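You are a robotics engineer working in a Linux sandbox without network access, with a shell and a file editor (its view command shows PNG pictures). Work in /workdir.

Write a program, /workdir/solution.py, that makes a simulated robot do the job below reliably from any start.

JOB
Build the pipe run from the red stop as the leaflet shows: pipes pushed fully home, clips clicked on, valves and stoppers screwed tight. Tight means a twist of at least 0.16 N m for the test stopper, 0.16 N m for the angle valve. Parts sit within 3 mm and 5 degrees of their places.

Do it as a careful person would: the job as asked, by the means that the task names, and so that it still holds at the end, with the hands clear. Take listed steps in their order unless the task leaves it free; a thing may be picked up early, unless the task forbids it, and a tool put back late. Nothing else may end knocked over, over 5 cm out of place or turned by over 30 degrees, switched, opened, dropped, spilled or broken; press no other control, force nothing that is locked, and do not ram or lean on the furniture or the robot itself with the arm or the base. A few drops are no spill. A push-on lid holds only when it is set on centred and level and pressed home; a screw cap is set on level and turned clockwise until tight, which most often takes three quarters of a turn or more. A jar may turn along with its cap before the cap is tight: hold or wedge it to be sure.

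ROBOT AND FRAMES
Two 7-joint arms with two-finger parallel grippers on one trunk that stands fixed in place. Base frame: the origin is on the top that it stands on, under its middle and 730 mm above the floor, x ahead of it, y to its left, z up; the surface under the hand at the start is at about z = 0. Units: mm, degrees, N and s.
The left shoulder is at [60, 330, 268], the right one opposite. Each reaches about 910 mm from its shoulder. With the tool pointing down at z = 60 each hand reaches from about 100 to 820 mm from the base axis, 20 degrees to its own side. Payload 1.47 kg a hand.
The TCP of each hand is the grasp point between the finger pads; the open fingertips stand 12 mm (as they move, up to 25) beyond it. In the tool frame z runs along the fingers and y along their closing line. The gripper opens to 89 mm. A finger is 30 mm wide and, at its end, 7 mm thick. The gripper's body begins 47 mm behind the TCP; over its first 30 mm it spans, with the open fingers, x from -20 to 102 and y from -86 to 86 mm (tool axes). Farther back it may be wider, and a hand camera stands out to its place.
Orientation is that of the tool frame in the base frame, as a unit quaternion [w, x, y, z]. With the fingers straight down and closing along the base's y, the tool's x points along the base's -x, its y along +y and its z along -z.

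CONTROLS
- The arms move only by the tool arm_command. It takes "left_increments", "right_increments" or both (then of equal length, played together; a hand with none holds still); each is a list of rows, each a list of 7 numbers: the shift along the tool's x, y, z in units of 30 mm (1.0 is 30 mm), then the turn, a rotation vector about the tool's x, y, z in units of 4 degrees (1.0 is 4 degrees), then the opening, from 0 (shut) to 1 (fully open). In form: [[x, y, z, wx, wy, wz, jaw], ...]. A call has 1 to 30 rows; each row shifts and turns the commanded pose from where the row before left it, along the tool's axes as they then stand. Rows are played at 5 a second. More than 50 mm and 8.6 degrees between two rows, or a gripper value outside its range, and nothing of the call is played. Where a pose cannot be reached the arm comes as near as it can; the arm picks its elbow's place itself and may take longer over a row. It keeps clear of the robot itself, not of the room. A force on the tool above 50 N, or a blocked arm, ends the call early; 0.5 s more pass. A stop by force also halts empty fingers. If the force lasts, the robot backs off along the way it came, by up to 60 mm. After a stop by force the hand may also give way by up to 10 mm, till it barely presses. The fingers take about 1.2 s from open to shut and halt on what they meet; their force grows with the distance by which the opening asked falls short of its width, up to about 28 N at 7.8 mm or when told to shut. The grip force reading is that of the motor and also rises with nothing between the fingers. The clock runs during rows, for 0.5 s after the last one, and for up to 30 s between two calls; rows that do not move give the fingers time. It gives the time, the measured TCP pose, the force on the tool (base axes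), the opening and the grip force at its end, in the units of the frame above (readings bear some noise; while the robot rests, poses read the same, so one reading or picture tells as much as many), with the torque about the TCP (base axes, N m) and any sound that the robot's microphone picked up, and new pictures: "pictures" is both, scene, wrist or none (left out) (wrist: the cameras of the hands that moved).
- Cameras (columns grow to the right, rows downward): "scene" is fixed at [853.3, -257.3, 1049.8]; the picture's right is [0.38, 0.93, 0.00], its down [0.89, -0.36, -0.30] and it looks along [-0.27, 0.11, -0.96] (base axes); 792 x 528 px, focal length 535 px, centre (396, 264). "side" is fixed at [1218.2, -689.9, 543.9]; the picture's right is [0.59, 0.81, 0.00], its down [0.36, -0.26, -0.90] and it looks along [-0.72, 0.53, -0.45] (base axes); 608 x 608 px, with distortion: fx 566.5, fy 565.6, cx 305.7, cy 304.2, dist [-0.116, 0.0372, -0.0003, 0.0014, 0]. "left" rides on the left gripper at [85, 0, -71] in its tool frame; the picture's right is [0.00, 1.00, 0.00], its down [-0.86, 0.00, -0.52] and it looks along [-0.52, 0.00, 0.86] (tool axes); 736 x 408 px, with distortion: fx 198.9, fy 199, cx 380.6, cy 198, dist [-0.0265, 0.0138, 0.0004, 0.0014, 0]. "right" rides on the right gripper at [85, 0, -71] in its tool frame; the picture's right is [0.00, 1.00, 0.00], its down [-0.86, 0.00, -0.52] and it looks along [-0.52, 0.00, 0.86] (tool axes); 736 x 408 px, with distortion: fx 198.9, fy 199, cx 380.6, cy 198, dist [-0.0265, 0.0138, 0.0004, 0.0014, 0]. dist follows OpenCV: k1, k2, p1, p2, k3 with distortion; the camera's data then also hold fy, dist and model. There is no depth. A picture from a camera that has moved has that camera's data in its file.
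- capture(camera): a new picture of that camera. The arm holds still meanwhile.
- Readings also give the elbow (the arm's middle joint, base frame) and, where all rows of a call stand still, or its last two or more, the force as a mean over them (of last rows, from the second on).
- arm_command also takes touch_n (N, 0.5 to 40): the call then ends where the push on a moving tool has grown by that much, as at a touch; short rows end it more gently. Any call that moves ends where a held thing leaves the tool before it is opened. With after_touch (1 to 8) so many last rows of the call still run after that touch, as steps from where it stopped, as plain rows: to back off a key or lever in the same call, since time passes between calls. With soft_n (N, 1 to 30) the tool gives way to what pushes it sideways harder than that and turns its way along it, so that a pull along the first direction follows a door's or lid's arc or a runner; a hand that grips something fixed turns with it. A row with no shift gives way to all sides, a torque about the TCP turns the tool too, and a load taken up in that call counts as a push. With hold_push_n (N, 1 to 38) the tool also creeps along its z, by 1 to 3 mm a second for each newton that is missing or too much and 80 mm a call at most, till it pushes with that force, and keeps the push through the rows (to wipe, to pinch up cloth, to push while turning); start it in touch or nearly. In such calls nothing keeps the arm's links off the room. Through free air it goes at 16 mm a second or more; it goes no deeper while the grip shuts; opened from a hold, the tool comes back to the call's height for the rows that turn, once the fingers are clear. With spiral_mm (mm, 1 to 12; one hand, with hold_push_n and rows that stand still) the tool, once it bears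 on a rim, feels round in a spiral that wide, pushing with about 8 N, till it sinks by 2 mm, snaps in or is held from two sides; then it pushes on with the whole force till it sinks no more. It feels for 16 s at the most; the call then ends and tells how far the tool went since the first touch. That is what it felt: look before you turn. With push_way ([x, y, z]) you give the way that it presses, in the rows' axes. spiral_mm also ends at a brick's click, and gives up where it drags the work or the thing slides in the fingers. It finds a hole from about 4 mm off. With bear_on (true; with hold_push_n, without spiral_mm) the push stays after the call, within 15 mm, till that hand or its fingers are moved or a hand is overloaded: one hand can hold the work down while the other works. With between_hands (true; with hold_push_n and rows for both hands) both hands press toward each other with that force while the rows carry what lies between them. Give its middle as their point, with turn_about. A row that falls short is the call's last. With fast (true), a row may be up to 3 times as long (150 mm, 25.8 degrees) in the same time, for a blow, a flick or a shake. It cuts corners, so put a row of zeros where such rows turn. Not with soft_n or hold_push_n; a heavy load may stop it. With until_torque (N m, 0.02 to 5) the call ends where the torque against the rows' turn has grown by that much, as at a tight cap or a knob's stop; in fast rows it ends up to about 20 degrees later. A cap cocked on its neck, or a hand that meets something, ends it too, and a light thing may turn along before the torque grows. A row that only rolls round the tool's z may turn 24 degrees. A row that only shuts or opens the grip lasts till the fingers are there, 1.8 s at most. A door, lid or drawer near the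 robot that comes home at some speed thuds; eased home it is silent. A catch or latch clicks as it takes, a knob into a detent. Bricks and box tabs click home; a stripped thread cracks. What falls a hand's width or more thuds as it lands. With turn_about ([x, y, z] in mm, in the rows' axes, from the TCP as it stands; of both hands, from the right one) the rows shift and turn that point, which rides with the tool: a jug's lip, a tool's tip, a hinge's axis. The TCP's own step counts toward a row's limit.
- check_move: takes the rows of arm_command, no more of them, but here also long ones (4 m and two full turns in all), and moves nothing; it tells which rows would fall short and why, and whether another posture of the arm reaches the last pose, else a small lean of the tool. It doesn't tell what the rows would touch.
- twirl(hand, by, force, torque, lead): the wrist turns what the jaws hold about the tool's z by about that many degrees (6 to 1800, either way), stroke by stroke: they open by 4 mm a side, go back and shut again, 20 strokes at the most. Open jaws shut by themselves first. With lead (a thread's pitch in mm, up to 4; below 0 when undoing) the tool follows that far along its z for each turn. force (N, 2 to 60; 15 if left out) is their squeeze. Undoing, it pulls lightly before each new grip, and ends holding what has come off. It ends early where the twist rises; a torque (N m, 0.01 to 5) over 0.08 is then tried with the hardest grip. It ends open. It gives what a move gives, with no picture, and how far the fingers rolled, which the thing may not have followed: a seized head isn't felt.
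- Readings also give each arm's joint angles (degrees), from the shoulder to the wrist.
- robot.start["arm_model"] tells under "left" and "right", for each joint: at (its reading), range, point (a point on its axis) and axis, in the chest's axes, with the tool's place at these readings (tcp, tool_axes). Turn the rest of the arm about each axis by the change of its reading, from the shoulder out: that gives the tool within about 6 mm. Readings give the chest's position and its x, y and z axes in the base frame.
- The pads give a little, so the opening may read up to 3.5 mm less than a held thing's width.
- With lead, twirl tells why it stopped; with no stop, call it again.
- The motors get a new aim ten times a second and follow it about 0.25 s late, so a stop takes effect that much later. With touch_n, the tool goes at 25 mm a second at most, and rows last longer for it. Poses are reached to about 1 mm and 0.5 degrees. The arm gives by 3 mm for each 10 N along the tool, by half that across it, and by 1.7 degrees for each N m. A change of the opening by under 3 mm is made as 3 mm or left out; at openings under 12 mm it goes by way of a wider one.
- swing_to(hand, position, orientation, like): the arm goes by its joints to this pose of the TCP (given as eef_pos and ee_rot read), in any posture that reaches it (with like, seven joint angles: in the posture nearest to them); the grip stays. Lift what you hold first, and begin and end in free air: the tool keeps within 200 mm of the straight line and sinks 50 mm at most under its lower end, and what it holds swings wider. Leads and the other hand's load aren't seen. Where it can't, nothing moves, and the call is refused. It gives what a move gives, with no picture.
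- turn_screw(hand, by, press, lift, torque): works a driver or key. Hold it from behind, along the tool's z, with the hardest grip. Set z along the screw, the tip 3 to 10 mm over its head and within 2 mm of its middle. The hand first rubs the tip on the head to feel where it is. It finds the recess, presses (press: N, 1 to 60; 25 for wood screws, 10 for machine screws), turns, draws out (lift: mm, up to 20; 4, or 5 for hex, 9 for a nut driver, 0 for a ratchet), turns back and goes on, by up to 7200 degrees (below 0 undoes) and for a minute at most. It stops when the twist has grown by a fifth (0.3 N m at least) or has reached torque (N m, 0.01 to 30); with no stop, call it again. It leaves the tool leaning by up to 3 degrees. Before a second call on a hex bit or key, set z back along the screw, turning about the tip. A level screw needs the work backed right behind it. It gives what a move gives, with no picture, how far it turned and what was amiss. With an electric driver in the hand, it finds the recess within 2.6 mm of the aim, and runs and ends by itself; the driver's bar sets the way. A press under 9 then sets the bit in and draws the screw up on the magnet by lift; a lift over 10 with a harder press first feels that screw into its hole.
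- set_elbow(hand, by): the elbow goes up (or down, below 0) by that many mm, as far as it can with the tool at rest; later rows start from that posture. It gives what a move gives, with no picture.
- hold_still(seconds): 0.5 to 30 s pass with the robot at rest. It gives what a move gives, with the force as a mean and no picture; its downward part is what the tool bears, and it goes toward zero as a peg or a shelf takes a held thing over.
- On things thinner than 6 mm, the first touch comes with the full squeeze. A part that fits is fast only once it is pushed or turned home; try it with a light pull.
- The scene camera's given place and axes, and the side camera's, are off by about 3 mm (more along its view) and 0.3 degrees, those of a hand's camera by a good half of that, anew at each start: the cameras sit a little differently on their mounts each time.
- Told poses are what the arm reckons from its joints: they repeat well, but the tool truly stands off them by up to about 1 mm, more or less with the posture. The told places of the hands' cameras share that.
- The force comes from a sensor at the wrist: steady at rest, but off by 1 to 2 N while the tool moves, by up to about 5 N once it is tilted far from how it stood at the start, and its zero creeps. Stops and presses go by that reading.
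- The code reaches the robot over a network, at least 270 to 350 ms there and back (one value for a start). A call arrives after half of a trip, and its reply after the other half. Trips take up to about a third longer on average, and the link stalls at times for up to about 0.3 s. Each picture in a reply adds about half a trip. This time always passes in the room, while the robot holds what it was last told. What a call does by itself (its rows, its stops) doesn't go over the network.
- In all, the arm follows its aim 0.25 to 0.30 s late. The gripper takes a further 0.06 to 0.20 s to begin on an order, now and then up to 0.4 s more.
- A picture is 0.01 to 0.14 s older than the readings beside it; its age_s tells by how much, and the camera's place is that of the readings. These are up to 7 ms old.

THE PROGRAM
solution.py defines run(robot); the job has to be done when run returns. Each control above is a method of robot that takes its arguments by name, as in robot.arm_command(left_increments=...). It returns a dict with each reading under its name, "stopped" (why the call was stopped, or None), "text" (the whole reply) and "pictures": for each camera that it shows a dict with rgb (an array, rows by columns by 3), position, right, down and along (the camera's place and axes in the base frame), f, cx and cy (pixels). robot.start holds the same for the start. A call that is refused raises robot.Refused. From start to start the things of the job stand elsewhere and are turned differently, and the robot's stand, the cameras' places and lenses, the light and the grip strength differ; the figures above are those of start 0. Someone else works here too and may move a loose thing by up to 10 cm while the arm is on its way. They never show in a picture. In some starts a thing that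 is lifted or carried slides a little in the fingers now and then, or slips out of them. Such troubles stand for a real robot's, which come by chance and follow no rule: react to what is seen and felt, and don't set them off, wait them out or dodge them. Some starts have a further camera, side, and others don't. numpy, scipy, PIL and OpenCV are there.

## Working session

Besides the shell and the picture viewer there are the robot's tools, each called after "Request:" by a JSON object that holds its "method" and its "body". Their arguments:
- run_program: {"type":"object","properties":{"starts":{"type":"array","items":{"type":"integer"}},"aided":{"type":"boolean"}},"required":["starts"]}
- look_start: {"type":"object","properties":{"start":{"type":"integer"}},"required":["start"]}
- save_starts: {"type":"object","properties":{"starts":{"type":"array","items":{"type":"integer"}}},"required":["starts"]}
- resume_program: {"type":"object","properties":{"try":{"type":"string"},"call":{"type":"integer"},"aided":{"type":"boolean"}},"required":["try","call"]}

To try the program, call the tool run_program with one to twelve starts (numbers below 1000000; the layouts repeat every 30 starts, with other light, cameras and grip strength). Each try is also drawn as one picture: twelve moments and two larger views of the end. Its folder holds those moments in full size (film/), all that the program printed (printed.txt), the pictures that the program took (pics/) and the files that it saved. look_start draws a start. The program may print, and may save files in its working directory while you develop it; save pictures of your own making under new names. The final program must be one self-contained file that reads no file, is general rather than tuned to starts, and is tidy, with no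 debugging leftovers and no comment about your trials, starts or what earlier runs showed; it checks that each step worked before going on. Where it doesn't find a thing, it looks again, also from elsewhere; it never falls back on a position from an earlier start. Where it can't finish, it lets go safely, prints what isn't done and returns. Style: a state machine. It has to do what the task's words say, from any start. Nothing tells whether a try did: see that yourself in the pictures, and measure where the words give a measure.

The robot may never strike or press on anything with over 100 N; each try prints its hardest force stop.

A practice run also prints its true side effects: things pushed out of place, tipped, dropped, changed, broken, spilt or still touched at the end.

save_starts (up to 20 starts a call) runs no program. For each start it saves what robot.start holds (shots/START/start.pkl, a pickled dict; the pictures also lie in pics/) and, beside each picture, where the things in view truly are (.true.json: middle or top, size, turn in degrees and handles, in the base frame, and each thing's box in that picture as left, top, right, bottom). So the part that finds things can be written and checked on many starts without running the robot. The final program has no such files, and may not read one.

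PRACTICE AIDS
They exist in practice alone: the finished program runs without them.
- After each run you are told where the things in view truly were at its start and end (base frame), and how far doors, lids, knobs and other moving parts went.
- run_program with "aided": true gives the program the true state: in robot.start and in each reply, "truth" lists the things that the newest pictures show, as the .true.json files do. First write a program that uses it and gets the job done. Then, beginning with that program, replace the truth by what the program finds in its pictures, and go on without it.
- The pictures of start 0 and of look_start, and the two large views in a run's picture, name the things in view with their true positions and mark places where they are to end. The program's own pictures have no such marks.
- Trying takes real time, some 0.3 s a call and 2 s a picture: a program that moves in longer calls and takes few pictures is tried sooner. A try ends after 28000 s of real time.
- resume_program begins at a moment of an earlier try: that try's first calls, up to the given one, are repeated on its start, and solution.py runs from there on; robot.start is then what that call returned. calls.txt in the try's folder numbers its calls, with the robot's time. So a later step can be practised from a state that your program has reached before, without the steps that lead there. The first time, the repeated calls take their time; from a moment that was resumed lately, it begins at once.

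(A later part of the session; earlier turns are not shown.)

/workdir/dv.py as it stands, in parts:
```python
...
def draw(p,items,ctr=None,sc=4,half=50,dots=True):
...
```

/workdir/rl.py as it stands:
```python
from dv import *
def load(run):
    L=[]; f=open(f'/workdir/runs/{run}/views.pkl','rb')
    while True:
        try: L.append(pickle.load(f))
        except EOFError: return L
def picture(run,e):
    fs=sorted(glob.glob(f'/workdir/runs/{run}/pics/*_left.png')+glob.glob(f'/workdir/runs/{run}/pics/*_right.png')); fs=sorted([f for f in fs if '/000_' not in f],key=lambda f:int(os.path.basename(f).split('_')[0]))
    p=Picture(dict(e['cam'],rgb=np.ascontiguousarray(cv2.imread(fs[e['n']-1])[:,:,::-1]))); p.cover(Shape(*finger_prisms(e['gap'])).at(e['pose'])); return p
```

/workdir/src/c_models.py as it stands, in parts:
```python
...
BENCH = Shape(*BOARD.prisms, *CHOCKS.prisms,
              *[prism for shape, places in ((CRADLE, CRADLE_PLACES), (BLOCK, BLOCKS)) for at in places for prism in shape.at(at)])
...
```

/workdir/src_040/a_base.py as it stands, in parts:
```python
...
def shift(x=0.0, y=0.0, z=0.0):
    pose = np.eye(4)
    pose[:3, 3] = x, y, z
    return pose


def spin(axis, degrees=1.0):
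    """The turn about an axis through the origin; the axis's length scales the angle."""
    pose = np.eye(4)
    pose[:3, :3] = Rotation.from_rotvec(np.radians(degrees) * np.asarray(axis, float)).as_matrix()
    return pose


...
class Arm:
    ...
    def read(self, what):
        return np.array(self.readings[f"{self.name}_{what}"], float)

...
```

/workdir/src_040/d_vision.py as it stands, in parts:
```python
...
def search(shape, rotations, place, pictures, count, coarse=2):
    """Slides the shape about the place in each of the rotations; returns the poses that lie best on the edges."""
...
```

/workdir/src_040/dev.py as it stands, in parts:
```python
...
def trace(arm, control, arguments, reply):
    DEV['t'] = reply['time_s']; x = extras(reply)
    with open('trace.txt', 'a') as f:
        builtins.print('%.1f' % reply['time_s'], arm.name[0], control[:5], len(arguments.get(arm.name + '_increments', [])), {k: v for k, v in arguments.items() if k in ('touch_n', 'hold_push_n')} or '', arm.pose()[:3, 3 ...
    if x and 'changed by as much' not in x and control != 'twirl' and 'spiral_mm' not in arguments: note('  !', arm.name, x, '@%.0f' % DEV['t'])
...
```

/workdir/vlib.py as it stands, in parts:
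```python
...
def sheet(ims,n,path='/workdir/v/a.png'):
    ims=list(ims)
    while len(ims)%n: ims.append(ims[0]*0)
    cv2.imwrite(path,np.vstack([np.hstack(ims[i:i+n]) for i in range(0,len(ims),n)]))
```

```bash
cd /workdir; sed -n 292,318p runs/042_start132/log.txt | cut -c1-200; awk '$1>1735 && $1<1760' runs/042_start132/trace.txt | cut -c1-200; echo; sed -n 186,225p runs/042_start104/log.txt | cut -c1-200
```

```text
SET_DOWN valve on tee 1 @1614/2132
  landed 5.9 [-0.1  0.   1.1] [-0.5  0. ]
DRIVE valve on tee 1 @1621/2139
  twirl fingers rolled: 1075.0 | strokes: 8 | stopped: the twist at the wrist rose to the torque asked for [467.4 -93.2 123. ]
  creep 2.5
VERIFY valve on tee 1 @1699/2248
  measure tee [-70.5  -0.1  16.3] #118 at [467. -92.  41.] err [1.2 1.4 1.6] tilt 0/0
  verify plain 1.07 [-0.1  0.   0.2] [ -0.2   0.  146.3] #118 at [465. -95.  85.] err [-4.8 -1.7  1.7] tilt 0/0
FIND valve on tee 2 @1710/2262
  recognise chrome valve plain 0.89 ev 232  #121 at [688. 111.  25.] err [-0.2 -0.3  0.4] tilt 86/87
PLAN valve on tee 2 @1730/2280
  hop valve left cost 13.0 final False width 30 lean 41 -> 45 [-5. 13. 67.] to [636. 198.  15.]
PICK valve on tee 2 @1730/2281
  part moved [-0.1  0.2 -0. ]
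  hover plain 0.89 [-0.7  0.1 -0. ] leeway 6.0 #122 at [687. 111.  25.] err [-0.9  0.1  0.4] tilt 86/87
  gap 30.0 [0.1 0.6 0.2] 27.5
CARRY valve on tee 2 @1752/2299
  ! left stopped in row 4 (left hand): the held thing left the tool; the commanded pose is now the measured one @1754
SETBACK stopped in row 4 (left hand): the held thing left the tool; the commanded pose is now the measured one @1754/2301
RECOVER valve on tee 2 @1754/2301
  ! left heard: thud @1755
SURVEY valve on tee 2 @1767/2312
  parts bl(635 -191) ch(687 111) bl(681 275) ch(715 -416)
SECURE valve on tee 2 @1767/2315
  recognise chrome valve plain 0.22 ev -163 tumbled #125 at [ 699. -416.   39.] err [ 228.9 -322.6  -44.3] tilt 85/0
FIND valve on tee 2 @1780/2332
  recognise chrome valve plain 0.21 ev -176 tumbled #128 at [689.  97.  33.] err [218.6 189.9 -50. ] tilt 97/0
1736.5 l swing 0  [655.8 131.7  97.8] F [-0.3  0.1  0.2] M [ 0.01 -0.14  0.02] gap 88.8 J [ 29  32 -18 101  47  43 -60] 
1738.5 l swing 0  [668.5 139.4  99.4] F [0.6 0.2 0.6] M [ 0.06 -0.02 -0.05] gap 88.8 J [  31   30  -20  109   84   31 -106] 
1739.7 l arm_c 2  [668.6 139.4  99.1] F [ 0.4 -0.1  0.4] M [ 0.08 -0.04 -0.02] gap 88.8 J [  31   30  -20  109   84   31 -106] 
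1742.1 l arm_c 1  [668.6 139.4  99.1] F [-0.2  0.   0.1] M [ 0.08 -0.06 -0.01] gap 41.9 J [  31   30  -20  109   84   31 -106] 
1743.2 l arm_c 1  [668.  141.   99.1] F [-0.4  0.2 -0.4] M [ 0.03 -0.12  0.  ] gap 41.9 J [  31   30  -20  109   83   32 -106] 
1746.2 l arm_c 11 {'touch_n': 3.5} [668.3 140.5  64. ] F [-0.9  0.  -0.1] M [ 0.06 -0.15  0.06] gap 41.9 J [  30   34  -18  108   89   31 -112] 
1748.1 l arm_c 5 {'touch_n': 3.5} [668.3 141.2  49.7] F [-0.7  0.4  0.2] M [ 0.05 -0.1   0.01] gap 41.9 J [  29   36  -17  107   91   31 -114] 
1750.1 l arm_c 6 {'touch_n': 3.5} [668.1 139.9  43.1] F [-0.2  0.2  0.1] M [ 0.05 -0.06 -0.01] gap 41.9 J [  29   37  -16  107   92   31 -115] 
1751.8 l arm_c 1  [668.2 140.1  43.3] F [0.1 0.6 0.2] M [ 0.01 -0.04 -0.03] gap 30.0 J [  29   37  -16  107   92   31 -115] 
1753.6 l arm_c 4  [667.8 139.7 119.2] F [-0.7 -0.6  0.3] M [ 0.16 -0.09  0.07] gap 0.0 J [  31   28  -19  110   79   32 -102] stopped in row 4 (left hand): the held thing left the tool; the commanded 
1754.9 l arm_c 1  [668.3 139.8 119.4] F [-0.6  0.2 -0.3] M [ 0.04 -0.12  0.01] gap 0.0 J [  31   28  -19  110   79   32 -102] heard: thud
1756.1 l arm_c 1  [668.3 139.8 119.4] F [-0.8  0.2 -0.3] M [ 0.03 -0.15  0.03] gap 0.0 J [  31   28  -19  110   79   32 -102] 
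1758.3 l arm_c 1  [668.3 139.8 119.3] F [-0.2  0.  -0.2] M [ 0.06 -0.07 -0.01] gap 88.8 J [  31   28  -19  110   79   32 -102] 

  in hand slid plain 0.78 ev 124 [ 0.1 -0.  -0.1] [-0.2  0.1  0.1] #79 at [ 575. -154.   78.] err [0.1 1.3 0.7] tilt 90/90
  target moved [-0.1  0.8 -0.8]
SET_DOWN clip 1 @1158/1630
  landed 1.3 [-0.4 -0.3  0.6] [0.2 0.9]
FIND clip 1 @1172/1644
  recognise white clip plain 1.10 ev 888  #82 at [ 576. -153.   21.] err [0.8 0.  0.9] tilt 90/90
  recognise blue stopper plain 0.95 ev 297  #82 at [ 538. -243.   27.] err [ 0.7 -0.2  1.3] tilt 92/92
PLAN clip 1 @1183/1656
  hop clip right cost 7.6 final True width 43 lean 45 -> 45 [20.  0. 39.] to [ 467. -152.   17.]
PICK clip 1 @1183/1657
  part moved [-0.1 -0.6 -0.3]
  hover plain 1.12 [ 0.1 -0.1 -0. ] leeway 6.0 #83 at [ 576. -154.   21.] err [ 0.7 -0.7  0.6] tilt 90/90
SETBACK the fingers met something on the way down @1203/1673
RECOVER clip 1 @1203/1673
SURVEY clip 1 @1214/1681
  parts bl(537 -243) bl(699 205) ch(574 281) wh(575 -153) wh(622 87) wh(653 156) ch(694 -215) wh?(568 277)
SECURE clip 1 @1214/1684
FIND clip 1 @1214/1684
  recognise white clip plain 1.12 ev 904  #86 at [ 576. -153.   21.] err [ 0.9 -0.4  1. ] tilt 90/90
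  recognise blue stopper plain 0.92 ev 283  #86 at [ 538. -243.   28.] err [ 0.7 -0.4  1.6] tilt 92/92
PLAN clip 1 @1228/1698
  hop clip right cost 8.1 final True width 43 lean 45 -> 45 [20.  0. 39.] to [ 467. -152.   17.]
PICK clip 1 @1228/1698
  part moved [-0.4 -0.2 -0.1]
  hover plain 1.13 [ 0.3 -0.1  0. ] leeway 6.0 #87 at [ 576. -154.   21.] err [ 0.8 -0.7  0.9] tilt 90/90
SETBACK the fingers met something on the way down @1248/1714
RECOVER clip 1 @1248/1714
SURVEY clip 1 @1258/1722
  parts bl(537 -243) bl(699 205) ch(574 281) wh(575 -153) wh(622 87) wh(653 157) ch(694 -215) wh?(568 277)
SECURE clip 1 @1258/1724
FIND clip 1 @1258/1724
  recognise white clip plain 1.08 ev 975  #90 at [ 576. -154.   21.] err [ 0.7 -0.5  1.1] tilt 90/90
  recognise blue stopper plain 1.09 ev 510  #90 at [ 537. -244.   27.] err [ 0.5 -0.7  1.3] tilt 92/92
PLAN clip 1 @1272/1737
  hop clip right cost 14.4 final False width 43 lean 30 -> 60 [-22.   0.  27.] to [621. -66.  13.]
PICK clip 1 @1272/1738
  part moved [-0.3 -0.6 -0.6]
  hover plain 0.87 [ 0.1  0.4 -0. ] leeway 6.0 #91 at [ 576. -154.   20.] err [ 0.6 -0.8  0.5] tilt 90/90
  gap 42.8 [ 0.3 -0.1 -0.2] 27.5
CARRY clip 1 @1290/1753
```

```bash
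cd /workdir; cat > /tmp/u2.py <<'E'
import re,os,numpy as np
for run in sorted(os.listdir('runs')):
    if not os.path.exists(f'runs/{run}/trace.txt') or run<'030': continue
    T=open(f'runs/{run}/trace.txt').read().split('\n'); log=open(f'runs/{run}/log.txt').read().split('\n')
    for i,l in enumerate(T):
        if 'left the tool' in l:
            t=float(l.split()[0]); h=l.split()[1]
            # last grasp
            j=i-1
            def gap(l): return float(re.search(r'gap ([\d.]+)',l)[1])
            def pos(l): return np.array(re.search(r'\[\s*([-\d.]+)\s+([-\d.]+)\s+([-\d.]+)\s*\] F',l).groups(),float)
            mine=[x for x in T[:i] if x.split()[1]==h]
            k=len(mine)-1; g=gap(mine[k])
            while k>0 and abs(gap(mine[k-1])-g)<2.5: k-=1
            hop=[x for n,x in enumerate(log) if x.startswith('  hop') and [float(re.search(r'@(\d+)/',y)[1]) for y in log[:n] if re.search(r'@(\d+)/',y)][-1]<t][-1].split()[1]
            print(run,hop,'t %.0f'%t,'since %.1f'%(t-float(mine[k].split()[0])),'from',pos(mine[k]).round(),'d',(pos(l)-pos(mine[k])).round(),re.search(r'row \d+',l)[0] if 'row' in l else '', 'calls',len(mine)-k, l.split()[2:4])
E
python /tmp/u2.py
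```

```text
Traceback (most recent call last):
  File "/tmp/u2.py", line 4, in <module>
    T=open(f'runs/{run}/trace.txt').read().split('\n'); log=open(f'runs/{run}/log.txt').read().split('\n')
                                                            ~~~~^^^^^^^^^^^^^^^^^^^^^^^
FileNotFoundError: [Errno 2] No such file or directory: 'runs/032_start26/log.txt'
```

```bash
cd /workdir; sed -i "s|if not os.path.exists(f'runs/{run}/trace.txt') or run<'030'|if not os.path.exists(f'runs/{run}/trace.txt') or not os.path.exists(f'runs/{run}/log.txt') or run<'020'|" /tmp/u2.py; python /tmp/u2.py 2>&1 | tail -70
```

```text
037_start13 elbow t 1286 since 1.7 from [384. 236.  73.] d [-0. -0. 64.] row 3 calls 1 ['arm_c', '3']
037_start2 clip t 1922 since 0.7 from [515. 155.  98.] d [0. 0. 0.] row 1 calls 1 ['arm_c', '11']
037_start22 tee t 621 since 1.7 from [408. 468.  62.] d [-0.  0. 67.] row 3 calls 1 ['arm_c', '3']
037_start22 pipe t 902 since 3.5 from [560. 149.  48.] d [-13.   2.  64.]  calls 2 ['swing', '0']
037_start22 valve t 2341 since 1.9 from [ 624. -106.   39.] d [ 1. -0. 56.] row 3 calls 1 ['arm_c', '3']
037_start22 valve t 2978 since 3.3 from [635. 247.  85.] d [-57. -80.  65.]  calls 2 ['swing', '0']
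037_start22 stopper t 3203 since 3.9 from [671. 392.  43.] d [ -81. -342.   56.]  calls 2 ['swing', '0']
037_start24 elbow t 80 since 1.8 from [ 379. -169.   72.] d [ 0.  0. 55.] row 3 calls 1 ['arm_c', '3']
037_start3 pipe t 782 since 5.0 from [561. 100.  49.] d [-74.  10.  63.]  calls 2 ['swing', '0']
038_start2 valve t 207 since 1.7 from [596. 318.  34.] d [-1. -1. 66.] row 3 calls 1 ['arm_c', '3']
039_start102 pipe t 172 since 1.6 from [ 560. -149.   50.] d [ 0.  0. 48.] row 2 calls 1 ['arm_c', '2']
039_start102 clip t 1177 since 9.3 from [627. -93.  42.] d [-15. -10.  86.] row 9 calls 4 ['arm_c', '12']
039_start102 clip t 1358 since 9.0 from [630.  44.  41.] d [-33.  11.  92.] row 4 calls 5 ['arm_c', '4']
039_start102 clip t 1545 since 3.9 from [555. 194.  42.] d [11. -8. 70.] row 6 calls 2 ['arm_c', '10']
039_start102 valve t 1759 since 1.9 from [ 526. -395.   46.] d [ -0.  -0. 117.] row 5 calls 1 ['arm_c', '5']
039_start102 valve t 1809 since 4.1 from [ 515. -387.   46.] d [ -1. -17. 118.] row 4 calls 2 ['arm_c', '4']
039_start106 pipe t 489 since 6.7 from [561. -32.  48.] d [-62.   8.  66.] row 8 calls 3 ['arm_c', '8']
039_start106 tee t 767 since 5.2 from [596. 408.  66.] d [ -36. -187.   66.] row 10 calls 2 ['arm_c', '10']
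039_start106 valve t 1774 since 4.4 from [ 638. -130.   47.] d [-30. -44.  82.] row 6 calls 2 ['arm_c', '6']
039_start107 valve t 1816 since 11.5 from [640.   1.  45.] d [-16. 165.  82.] row 4 calls 6 ['arm_c', '8']
039_start113 pipe t 772 since 5.1 from [561. 202.  48.] d [-43.   9.  63.] row 13 calls 2 ['arm_c', '15']
040_start114 stopper t 1970 since 4.4 from [ 684. -232.   43.] d [-70.  67.  59.] row 10 calls 2 ['arm_c', '14']
040_start119 elbow t 82 since 3.4 from [ 394. -335.   72.] d [33. 45. 60.] row 5 calls 2 ['arm_c', '6']
040_start119 valve t 1658 since 8.2 from [ 636. -241.   85.] d [-121.  119.   71.] row 8 calls 4 ['arm_c', '15']
040_start119 stopper t 2184 since 3.7 from [ 575. -216.   43.] d [17. -7. 67.] row 7 calls 2 ['arm_c', '14']
040_start128 clip t 1377 since 19.6 from [643. 252.  47.] d [  22. -336.   18.] row 11 calls 9 ['arm_c', '11']
040_start128 valve t 1622 since 1.7 from [635.   4.  48.] d [ 0. -0. 56.] row 3 calls 1 ['arm_c', '3']
040_start128 valve t 1707 since 14.5 from [626. -71.  45.] d [ -4. 269. 114.] row 7 calls 8 ['arm_c', '7']
040_start128 stopper t 2328 since 8.3 from [ 648. -265.   43.] d [ 4. 16. 72.] row 7 calls 4 ['arm_c', '12']
040_start128 stopper t 2536 since 1.8 from [ 637. -240.   63.] d [-0. -0. 52.] row 3 calls 1 ['arm_c', '3']
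042_start124 clip t 1282 since 19.3 from [685.  19.  38.] d [-139. -137.   64.] row 3 calls 11 ['arm_c', '3']
042_start124 stopper t 2326 since 8.1 from [ 543. -259.   43.] d [35. -5. 79.]  calls 4 ['swing', '0']
042_start132 valve t 1754 since 1.8 from [668. 140.  43.] d [-0. -0. 76.] row 4 calls 1 ['arm_c', '4']
042_start136 pipe t 937 since 72.4 from [561. -33.  46.] d [ 0. -0. 52.] row 2 calls 26 ['arm_c', '2']
042_start136 pipe t 992 since 6.0 from [561. -24.  46.] d [51. 35. 51.] row 18 calls 2 ['arm_c', '20']
042_start137 pipe t 921 since 1.0 from [560. 101. 110.] d [-1.  0.  0.] row 1 calls 1 ['arm_c', '12']
042_start137 stopper t 2506 since 14.7 from [580. 358.  45.] d [  56. -100.   67.] row 3 calls 9 ['arm_c', '3']
```

```bash
cd /workdir; cat > /tmp/u3.py <<'E'
import re,os,numpy as np
tot={}
for run in sorted(os.listdir('runs')):
    if not run.startswith('042'): continue
    T=[l for l in open(f'runs/{run}/trace.txt').read().split('\n') if l]; log=open(f'runs/{run}/log.txt').read().split('\n')
    st=[(l.split()[0],float(re.search(r'@(\d+)/',l)[1]),l) for l in log if re.search(r'@(\d+)/',l) and l[0]!=' ']
    def pos(l): return np.array(re.search(r'\[\s*([-\d.]+)\s+([-\d.]+)\s+([-\d.]+)\s*\] F',l).groups(),float)
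    for (a,t0,l0),(b,t1,_) in zip(st,st[1:]):
        if a=='CARRY':
            P=[(float(l.split()[0]),pos(l)) for l in T if t0-1<float(l.split()[0])<=t1+.6]
            xs=np.array([p[0] for _,p in P])
            if len(xs) and xs.max()>655: print(run,l0[6:25],'dur %.0f'%(t1-t0),xs.round().astype(int), 'z',max(p[2] for _,p in P))
E
python /tmp/u3.py 2>&1 | tail -90 | cut -c1-170
```

```text
042_start104 elbow 1 @71/113 dur 8 [688 688 572 572 572] z 113.7
042_start104 clip 1 @1143/1612 dur 15 [694 694 643 600 571 570 570] z 134.0
042_start104 clip 2 @1514/1996 dur 8 [664 664 571 466 466] z 111.8
042_start104 valve on tee 1 @179 dur 15 [675 674 636 604 604 603 603 636 636 636] z 185.2
042_start104 stopper on elbow 2  dur 7 [694 694 575 574 574] z 101.6
042_start110 clip 1 @1201/1715 dur 8 [689 689 620 620 620] z 95.5
042_start110 clip 2 @1546/2087 dur 6 [663 663 464 464] z 112.8
042_start124 clip 1 @1262/1835 dur 20 [685 684 715 709 675 675 625 578 578 547 547 546] z 156.9
042_start124 clip 2 @1538/2138 dur 15 [656 656 617 616 568 515 466 466] z 120.5
042_start124 valve on tee 1 @187 dur 14 [696 696 646 617 617 613 630 630 630] z 195.7
042_start124 valve on tee 2 @208 dur 14 [682 682 644 623 623 622 633 633 632] z 176.8
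042_start127 tee 1 @393/519 dur 10 [697 696 605 471 469 469] z 129.0
042_start127 tee 2 @715/977 dur 8 [674 674 579 469 470] z 129.4
042_start127 valve on tee 2 @181 dur 13 [685 684 648 648 633 632 632] z 140.6
042_start127 stopper on elbow 2  dur 12 [703 702 630 570 532 533 533] z 130.2
042_start130 tee 2 @674/955 dur 9 [669 669 573 471 471 471] z 129.7
042_start130 clip 2 @1178/1699 dur 13 [661 660 570 572 466 465 466] z 128.0
042_start130 valve on tee 1 @140 dur 15 [669 669 634 612 612 615 614 636 635 635] z 186.3
042_start130 stopper on elbow 1  dur 7 [688 689 628 551 551] z 108.5
042_start131 clip 1 @1123/1625 dur 13 [567 566 564 584 584 620 657 657 657] z 160.0
042_start131 clip 1 @1185/1693 dur 13 [665 665 566 565 465 465 465] z 113.8
042_start131 clip 3 @1477/2003 dur 9 [713 714 621 621 621] z 97.0
042_start131 valve on tee 2 @185 dur 15 [677 676 665 666 651 651 633 632 633] z 133.2
042_start132 clip 1 @1055/1527 dur 10 [695 695 641 641 573 573 573] z 97.5
042_start132 valve on tee 2 @175 dur 2 [668 668] z 119.2
042_start133 tee 2 @673/986 dur 9 [676 676 600 466 466] z 137.1
042_start133 clip 1 @1141/1654 dur 10 [675 675 577 466 466] z 119.6
042_start133 clip 2 @1236/1758 dur 6 [672 671 576 576 576] z 96.3
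042_start133 clip 2 @1244/1769 dur 5 [576 576 671 671] z 109.4
042_start133 clip 2 @1296/1823 dur 8 [671 671 620 620 620] z 95.9
042_start133 valve on tee 1 @168 dur 13 [712 711 661 662 629 628 628] z 138.7
042_start133 valve on tee 2 @188 dur 13 [680 680 643 643 635 635 636] z 139.2
042_start134 elbow 1 @72/115 dur 7 [688 688 566 567 567] z 113.4
042_start134 clip 1 @1173/1664 dur 14 [695 694 643 600 570 569 570] z 132.5
042_start134 clip 2 @1457/1973 dur 8 [663 663 570 465 465] z 115.4
042_start134 valve on tee 1 @178 dur 15 [672 672 635 604 604 604 604 636 636 636] z 189.5
042_start134 stopper on elbow 2  dur 12 [694 694 661 662 622 622 622] z 107.3
042_start135 tee 2 @665/936 dur 7 [677 677 583 464 465] z 137.5
042_start135 clip 2 @1177/1674 dur 16 [662 661 648 649 659 659 659] z 142.3
042_start135 clip 2 @1242/1742 dur 12 [668 667 571 570 466 466 466] z 115.9
042_start135 clip 3 @1349/1861 dur 13 [686 686 625 620 621 621] z 100.4
042_start135 valve on tee 1 @155 dur 15 [683 683 648 626 626 624 635 636 635] z 175.7
042_start135 stopper on elbow 1  dur 11 [687 686 636 636 636] z 119.8
042_start135 stopper on elbow 2  dur 7 [681 681 633 577 577] z 105.1
042_start137 clip 2 @1430/2017 dur 14 [662 662 628 617 616 631 659 659 659] z 170.7
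042_start137 clip 2 @1489/2078 dur 12 [668 668 568 568 468 467 467] z 115.2
042_start137 valve on tee 2 @191 dur 7 [680 680 639 639 639] z 103.2
```

```bash
cd /workdir; export OMP_NUM_THREADS=1 OPENBLAS_NUM_THREADS=1; awk '$1>1183 && $1<1206' runs/042_start104/trace.txt | cut -c1-200;  awk '$1>1238 && $1<1250' runs/042_start104/trace.txt | cut -c1-200; cat > /tmp/u4.py <<'E'
import sys; sys.path.insert(0,'/workdir')
from rl import *
run='042_start104'; L=load(run); bench=shift(535,-20)@spin(Z,90)
ims=[]
for n in (80,81,82,83):
    e=L[n-1]; p=picture(run,e); ims.append(draw(p,[(BENCH,bench)],ctr=(570,-153,20),sc=4,half=70,dots=n==83))
print(L[82]['pose'].round(2))
sheet(ims,2)
E
python /tmp/u4.py
```

```text
1183.3 r arm_c 2  [ 481.8 -109.9   87.8] F [0.2 0.  0. ] M [-0.08  0.04 -0.03] gap 88.7 J [ 50  14 -23 126   8  42   3] 
1186.9 r arm_c 2  [ 482.  -110.1  116.2] F [-0.1  0.  -0.3] M [-0.08  0.04 -0.04] gap 88.7 J [ 50  11 -23 125   6  46   4] 
1189.4 r swing 0  [ 521.3 -150.3  101.3] F [-0.4 -0.4 -0.1] M [-0.03 -0.01 -0.03] gap 88.7 J [ 31  22 -18 110  28  63 -65] 
1191.8 r swing 0  [ 583.1 -172.7  116.6] F [-0.2 -0.1  0. ] M [-0.06  0.02 -0.05] gap 88.7 J [  15   34  -18   96   52   80 -135] 
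1193.0 r arm_c 2  [ 582.5 -172.6   97.2] F [-0.4 -0.2 -0.1] M [-0.03  0.   -0.06] gap 88.7 J [  14   36  -17   96   53   78 -136] 
1195.4 r arm_c 1  [ 582.6 -172.7   97.5] F [ 0.3 -0.1 -0.1] M [-0.02  0.02 -0.04] gap 54.7 J [  14   36  -17   96   53   78 -136] 
1196.4 r arm_c 1  [ 582.6 -172.7   97.5] F [0.2 0.2 0. ] M [-0.04  0.01 -0.05] gap 54.7 J [  14   36  -17   96   53   78 -136] 
1199.5 r arm_c 11 {'touch_n': 3.5} [ 583.  -173.8   62.1] F [0.4 0.  0.1] M [-0.04  0.04 -0.01] gap 54.7 J [  14   40  -16   96   54   76 -139] 
1201.4 r arm_c 5 {'touch_n': 3.5} [ 582.3 -173.1   48.3] F [0.1 0.1 0.1] M [-0.05  0.01 -0.04] gap 54.7 J [  13   41  -15   96   54   74 -140] 
1203.4 r arm_c 6 {'touch_n': 3.5} [ 583.4 -172.5   44.7] F [ 0.  -0.1  0.5] M [-0.03  0.   -0.05] gap 54.7 J [  13   42  -15   96   54   74 -140] stopped in row 6 (right hand): the force on the tool c
1205.2 r arm_c 4  [ 583.4 -173.4   96.5] F [ 0.5  0.  -0.2] M [-0.01  0.06 -0.02] gap 54.7 J [  13   36  -16   96   52   78 -136] 
1240.4 r arm_c 1  [ 582.9 -172.5   97.3] F [0.5 0.  0. ] M [-0.04  0.05 -0.01] gap 54.7 J [  14   36  -17   96   52   78 -136] 
1241.5 r arm_c 1  [ 582.9 -172.6   97.3] F [ 0.3 -0.2  0.2] M [-0.03  0.04 -0.03] gap 54.7 J [  14   36  -17   96   52   78 -136] 
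1244.6 r arm_c 11 {'touch_n': 3.5} [ 583.  -173.8   62.1] F [ 0.3 -0.2  0.1] M [-0.04  0.03 -0.02] gap 54.7 J [  13   40  -16   96   54   76 -139] 
1246.2 r arm_c 4 {'touch_n': 3.5} [ 582.4 -173.2   48.4] F [ 0.3 -0.1  0.1] M [-0.05  0.03 -0.05] gap 54.7 J [  13   41  -15   96   54   75 -140] 
1248.3 r arm_c 6 {'touch_n': 3.5} [ 583.3 -172.5   44.8] F [0.  0.1 0.5] M [-0.04  0.03 -0.05] gap 54.7 J [  13   42  -15   96   54   74 -140] stopped in row 6 (right hand): the force on the tool chan
[[  -0.24    0.94   -0.24  582.5 ]
 [   0.67    0.34    0.66 -172.6 ]
 [   0.71   -0.     -0.71   97.2 ]
 [   0.      0.      0.      1.  ]]
```

View /workdir/v/a.png

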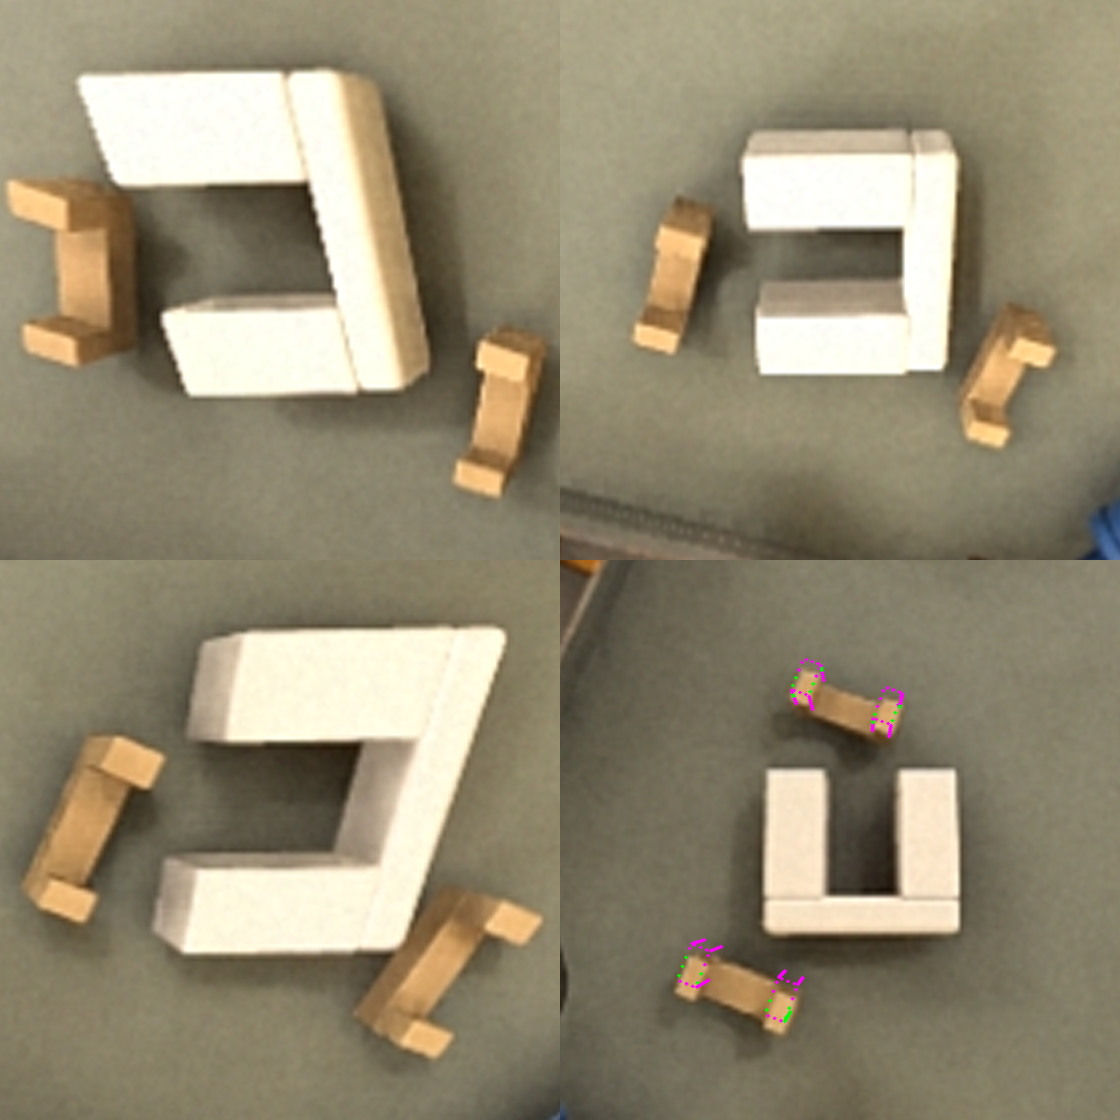

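```bash
cd /workdir; sed -n 186,212p runs/042_start131/log.txt | cut -c1-200; echo; sed -n 192,222p runs/042_start133/log.txt | cut -c1-200; echo; sed -n 70,128p runs/042_start124/log.txt | cut -c1-200
```

```text
VERIFY clip 1 @1237/1756
  verify plain 0.69 [-0.2 -0.6 -0.5] [-1.   0.9  0.4] #81 at [ 466. -102.   34.] err [-0.   0.5  0.1] tilt 1/0
FIND clip 2 @1248/1767
  recognise white clip plain 0.90 ev 760  #84 at [664. 128.  21.] err [-0.3 -0.6  0.7] tilt 90/90
PLAN clip 2 @1268/1785
  hop clip left cost 12.0 final False width 43 lean 30 -> 60 [-22.   0.  41.] to [620. 115.  13.]
PICK clip 2 @1268/1786
  part moved [-0.8  0.  -0.1]
  hover plain 0.84 [ 0.4 -0.1 -0. ] leeway 6.0 #85 at [663. 128.  21.] err [-0.7 -0.6  0.6] tilt 90/90
  gap 0.0 [0.1 0.1 0.5] 22.4
SETBACK the fingers did not shut on the clip as planned @1290/1803
RECOVER clip 2 @1290/1803
SURVEY clip 2 @1301/1811
  parts bl(503 -247) wh(663 128) wh(708 356) bl(594 393) co?(643 -377) co?(301 -249) wh(652 190) wh?(661 -356) ch(669 -354) ch(680 4) ch?(715 319)
SECURE clip 2 @1301/1814
FIND clip 2 @1301/1814
  recognise white clip plain 0.18 ev -41 tumbled #88 at [642. 152.  26.] err [-10.7 -40.6   6.3] tilt 97/90
SURVEY clip 2 @1316/1830
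  parts bl(505 -247) wh??(664 128) wh(709 355) bl(595 393) co?(647 -377) co?(299 -250) wh(652 190) wh?(658 -356) ch(670 -354) ch(681 4) ch?(717 319)
SECURE clip 2 @1324/1839
FIND clip 2 @1324/1839
  recognise white clip plain 0.91 ev 754  #91 at [653. 193.  21.] err [ 0.2 -0.4  1. ] tilt 91/90
PLAN clip 2 @1338/1852
  hop clip right cost 6.2 final True width 43 lean 60 -> 30 [-19.   0.  47.] to [466.  17.  18.]
PICK clip 2 @1338/1852
  part moved [ 0.2 -0.4 -0.7]
  hover plain 1.05 [-0.2 -0.1 -0. ] leeway 6.0 #92 at [653. 192.  20.] err [ 0.2 -0.9  0.3] tilt 90/90

  pressed -1.2 [-3.  -1.4 14.7] snaps 1
VERIFY clip 1 @1189/1714
  verify plain 0.68 [-0.6 -0.4  0.1] [-0.8  1.1  0.2] #79 at [467. -53.  34.] err [0.8 0.3 0.5] tilt 1/0
FIND clip 2 @1200/1725
  recognise white clip plain 1.13 ev 927  #82 at [675. -29.  21.] err [ 0.8 -0.1  1.4] tilt 91/90
PLAN clip 2 @1216/1740
  hop clip right cost 19.1 final False width 43 lean 0 -> 0 [-18.   0.  14.] to [576.  60.  20.]
PICK clip 2 @1216/1744
  part moved [-0.2  0.2  0.2]
  hover plain 1.02 [ 0.1  0.  -0. ] leeway 6.0 #83 at [675. -29.  22.] err [0.7 0.1 1.6] tilt 90/90
  gap 42.9 [0.2 0.6 0.4] 27.6
CARRY clip 2 @1236/1758
  in hand firm plain 0.61 ev 108 [-0.1  0.1  0.3] [ 0.  -0.5 -0. ] #84 at [576.  78.  77.] err [0.5 0.1 1.2] tilt 90/90
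  in hand slid plain 0.80 ev 178 [0.2 0.3 3.9] [  0.2 -32.7   0.2] #84 at [577.  76.  72.] err [ 0.6 -2.1 -3.6] tilt 123/90
SETBACK the clip slid too far in the fingers @1242/1767
RECOVER clip 2 @1242/1767
CARRY clip 2 @1244/1769
  in hand firm plain 0.77 ev 170 [-0.1 -0.1 -0.1] [ 0.  -0.1  0.1] #85 at [672. -30.  86.] err [-1.8 -1.1 -3.3] tilt 123/90
  in hand slid plain 0.77 ev 170 [-0.  -0.1 -0.1] [ 0.1 -0.   0.1] #85 at [672. -30.  86.] err [-1.8 -1.1 -3.2] tilt 123/90
  target moved [ 0.3 -0.  -0.1]
SET_DOWN clip 2 @1249/1777
  landed 0.7 [ 0.5 -0.5  1.1] [0.9 0.3]
FIND clip 2 @1264/1791
  recognise white clip plain 1.09 ev 897  #88 at [675. -29.  21.] err [ 0.8 -0.3  1.5] tilt 91/90
PLAN clip 2 @1274/1801
  hop clip right cost 21.0 final False width 43 lean 0 -> 0 [18.  0. 14.] to [615. -36.  20.]
PICK clip 2 @1274/1807
  part moved [-0.4 -0.  -0.1]
  hover plain 1.00 [ 0.2  0.  -0. ] leeway 6.0 #89 at [675. -29.  21.] err [ 0.7 -0.3  1.3] tilt 90/90
  gap 42.9 [ 0.2 -0.1  0. ] 26.9
CARRY clip 2 @1296/1823

VERIFY tee 1 @503/713
  verify plain 1.02 [ 0.4 -0.9  0.3] [-0.4  0.   0.3] #36 at [466. -92.  39.] err [ 0.3 -0.4  0.3] tilt 0/0
FIND pipe 2 @515/725
  recognise copper pipe plain 1.15 ev 498  #39 at [561. -21.  27.] err [-0.3 -0.3  0.9] tilt 6/9
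  recognise brass elbow plain 1.10 ev 914  #42 at [398. -19.  35.] err [-0.2 -0.5  0.4] tilt 0/0
PLAN pipe 2 @540/749
  hop pipe left cost 4.4 final True width 15 lean 15 -> 15 [12.  0. 19.] to [466. -33.  36.]
PICK pipe 2 @540/749
  part moved [-0.6  1.9 -0. ]
  hover plain 0.68 [ 0.  -1.1 -0. ] leeway 6.0 #43 at [561. -21.  27.] err [-0.3  0.1  1.3] tilt 0/9
  gap 14.9 [-1.2  0.3  0.6] 27.6
CARRY pipe 2 @568/771
  in hand firm plain 0.40 ev 12 [ 0.1 -0.   0. ] [-0.  -0.7 -0. ] #44 at [466. -11.  80.] err [0.1 2.1 3.1] tilt 1/11
  in hand slid plain 0.50 ev 21 [-0.8 -0.  -2. ] [-0.  -4.5 -0.2] #44 at [466. -11.  83.] err [0.1 1.7 5.8] tilt 4/11
  target moved [-0.5  0.8 -1.5]
SET_DOWN pipe 2 @581/786
  landed 5.0 [-0.6  0.   4.9] [ 0.4 -0.4]
CARRY pipe 2 @589/795
  in hand firm plain 0.45 ev 17 [ 0.1 -0.   0.1] [-0.  -0.1 -0.4] #45 at [466. -10.  77.] err [0.2 2.3 2.8] tilt 1/11
  in hand slid plain 0.62 ev 31 [-0.3 -0.   0.6] [-0.1  2.7 -0.5] #45 at [466. -10.  76.] err [0.2 1.9 2. ] tilt 3/11
  target moved [0.5 0.  0.1]
SET_DOWN pipe 2 @593/801
  landed 5.4 [-0.3 -0.7  1.5] [0.4 0.1]
CARRY pipe 2 @602/810
  in hand firm plain 0.41 ev 13 [-0.  0.  0.] [-0.  -0.1 -0. ] #46 at [466. -11.  80.] err [-0.1  2.5  2.8] tilt 0/11
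  in hand slid plain 0.54 ev 25 [-0.5  0.  -1.4] [-0.  -2.3 -0.1] #46 at [466. -11.  82.] err [-0.1  2.2  4.7] tilt 2/11
  target moved [-0.1 -0.3  0.1]
SET_DOWN pipe 2 @606/816
  landed 5.2 [-0.4  0.1  2.1] [0.3 0.3]
SETBACK the pipe did not sink into its place @614/825
RECOVER pipe 2 @614/825
CARRY pipe 2 @616/827
  in hand firm plain 0.51 ev 22 [0.  0.  0.1] [-0.  -0.2  0.1] #47 at [561. -22.  80.] err [-0.3 -0.5  2.5] tilt 1/11
  in hand slid plain 0.74 ev 44 [-1.4  0.  -3.3] [ 0.  -5.8  0.2] #47 at [561. -21.  84.] err [-0.3  0.2  7. ] tilt 7/11
  target moved [ 0.3 -0.9 -0.2]
SET_DOWN pipe 2 @628/843
  landed 4.1 [-0.1  0.5  1.7] [-0.3  0.4]
FIND pipe 2 @645/860
  recognise copper pipe plain 1.06 ev 456  #50 at [561. -20.  27.] err [-0.3  1.7  0.5] tilt 10/11
PLAN pipe 2 @656/872
  hop pipe left cost 5.4 final True width 15 lean 0 -> 0 [ 0.  0. 20.] to [466. -31.  35.]
PICK pipe 2 @656/872
  part moved [-0.  -0.2 -0.3]
  hover plain 0.85 [ 0.3  0.2 -0. ] leeway 6.0 #51 at [561. -20.  26.] err [-0.   1.7  0.2] tilt 0/11
  gap 14.9 [-2.  -0.4  0.2] 27.9
CARRY pipe 2 @676/887
  in hand firm plain 0.84 ev 62 [-0.3 -0.  -0.2] [ 0.  -0.7 -0.3] #52 at [466. -11.  79.] err [0.6 1.3 0.2] tilt 0/11
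  in hand slid plain 1.08 ev 87 [-0.6 -0.  -0.8] [ 0.  -3.9 -0.2] #52 at [466. -11.  80.] err [0.6 0.7 0.9] tilt 4/11
  target moved [-0.   0.8  0.2]
SET_DOWN pipe 2 @681/894
  landed 0.4 [-0.2 -0.5  2.6] [0.5 0.3]
DRIVE pipe 2 @700/914
  holding [ 466.9 -102.5   82.1] [-3.  -1.2 28.1]
  pushed to [-2.3 -0.8 -0.4] [ 0.8 27.3  1.4] (0, 0)
  relaxed [-1.9 -1.  -0.5] [-0.2  2.9 -3.4] [-3.1 -2.5 28.2]
  levelled [467.2 -32.3  55.4] [-0.6  0.9  4.8]
VERIFY pipe 2 @819/1178
  measure tee [-70.7  -0.5  16.4] #55 at [467. -91.  38.] err [ 1.2  1.5 -0.6] tilt 0/0
  verify plain 1.11 [-0.3 -1.1 -0.3] [ 0.9  0.4 -0.9] #55 at [468. -32.  35.] err [ 0.5  1.3 -1.1] tilt 1/10
```

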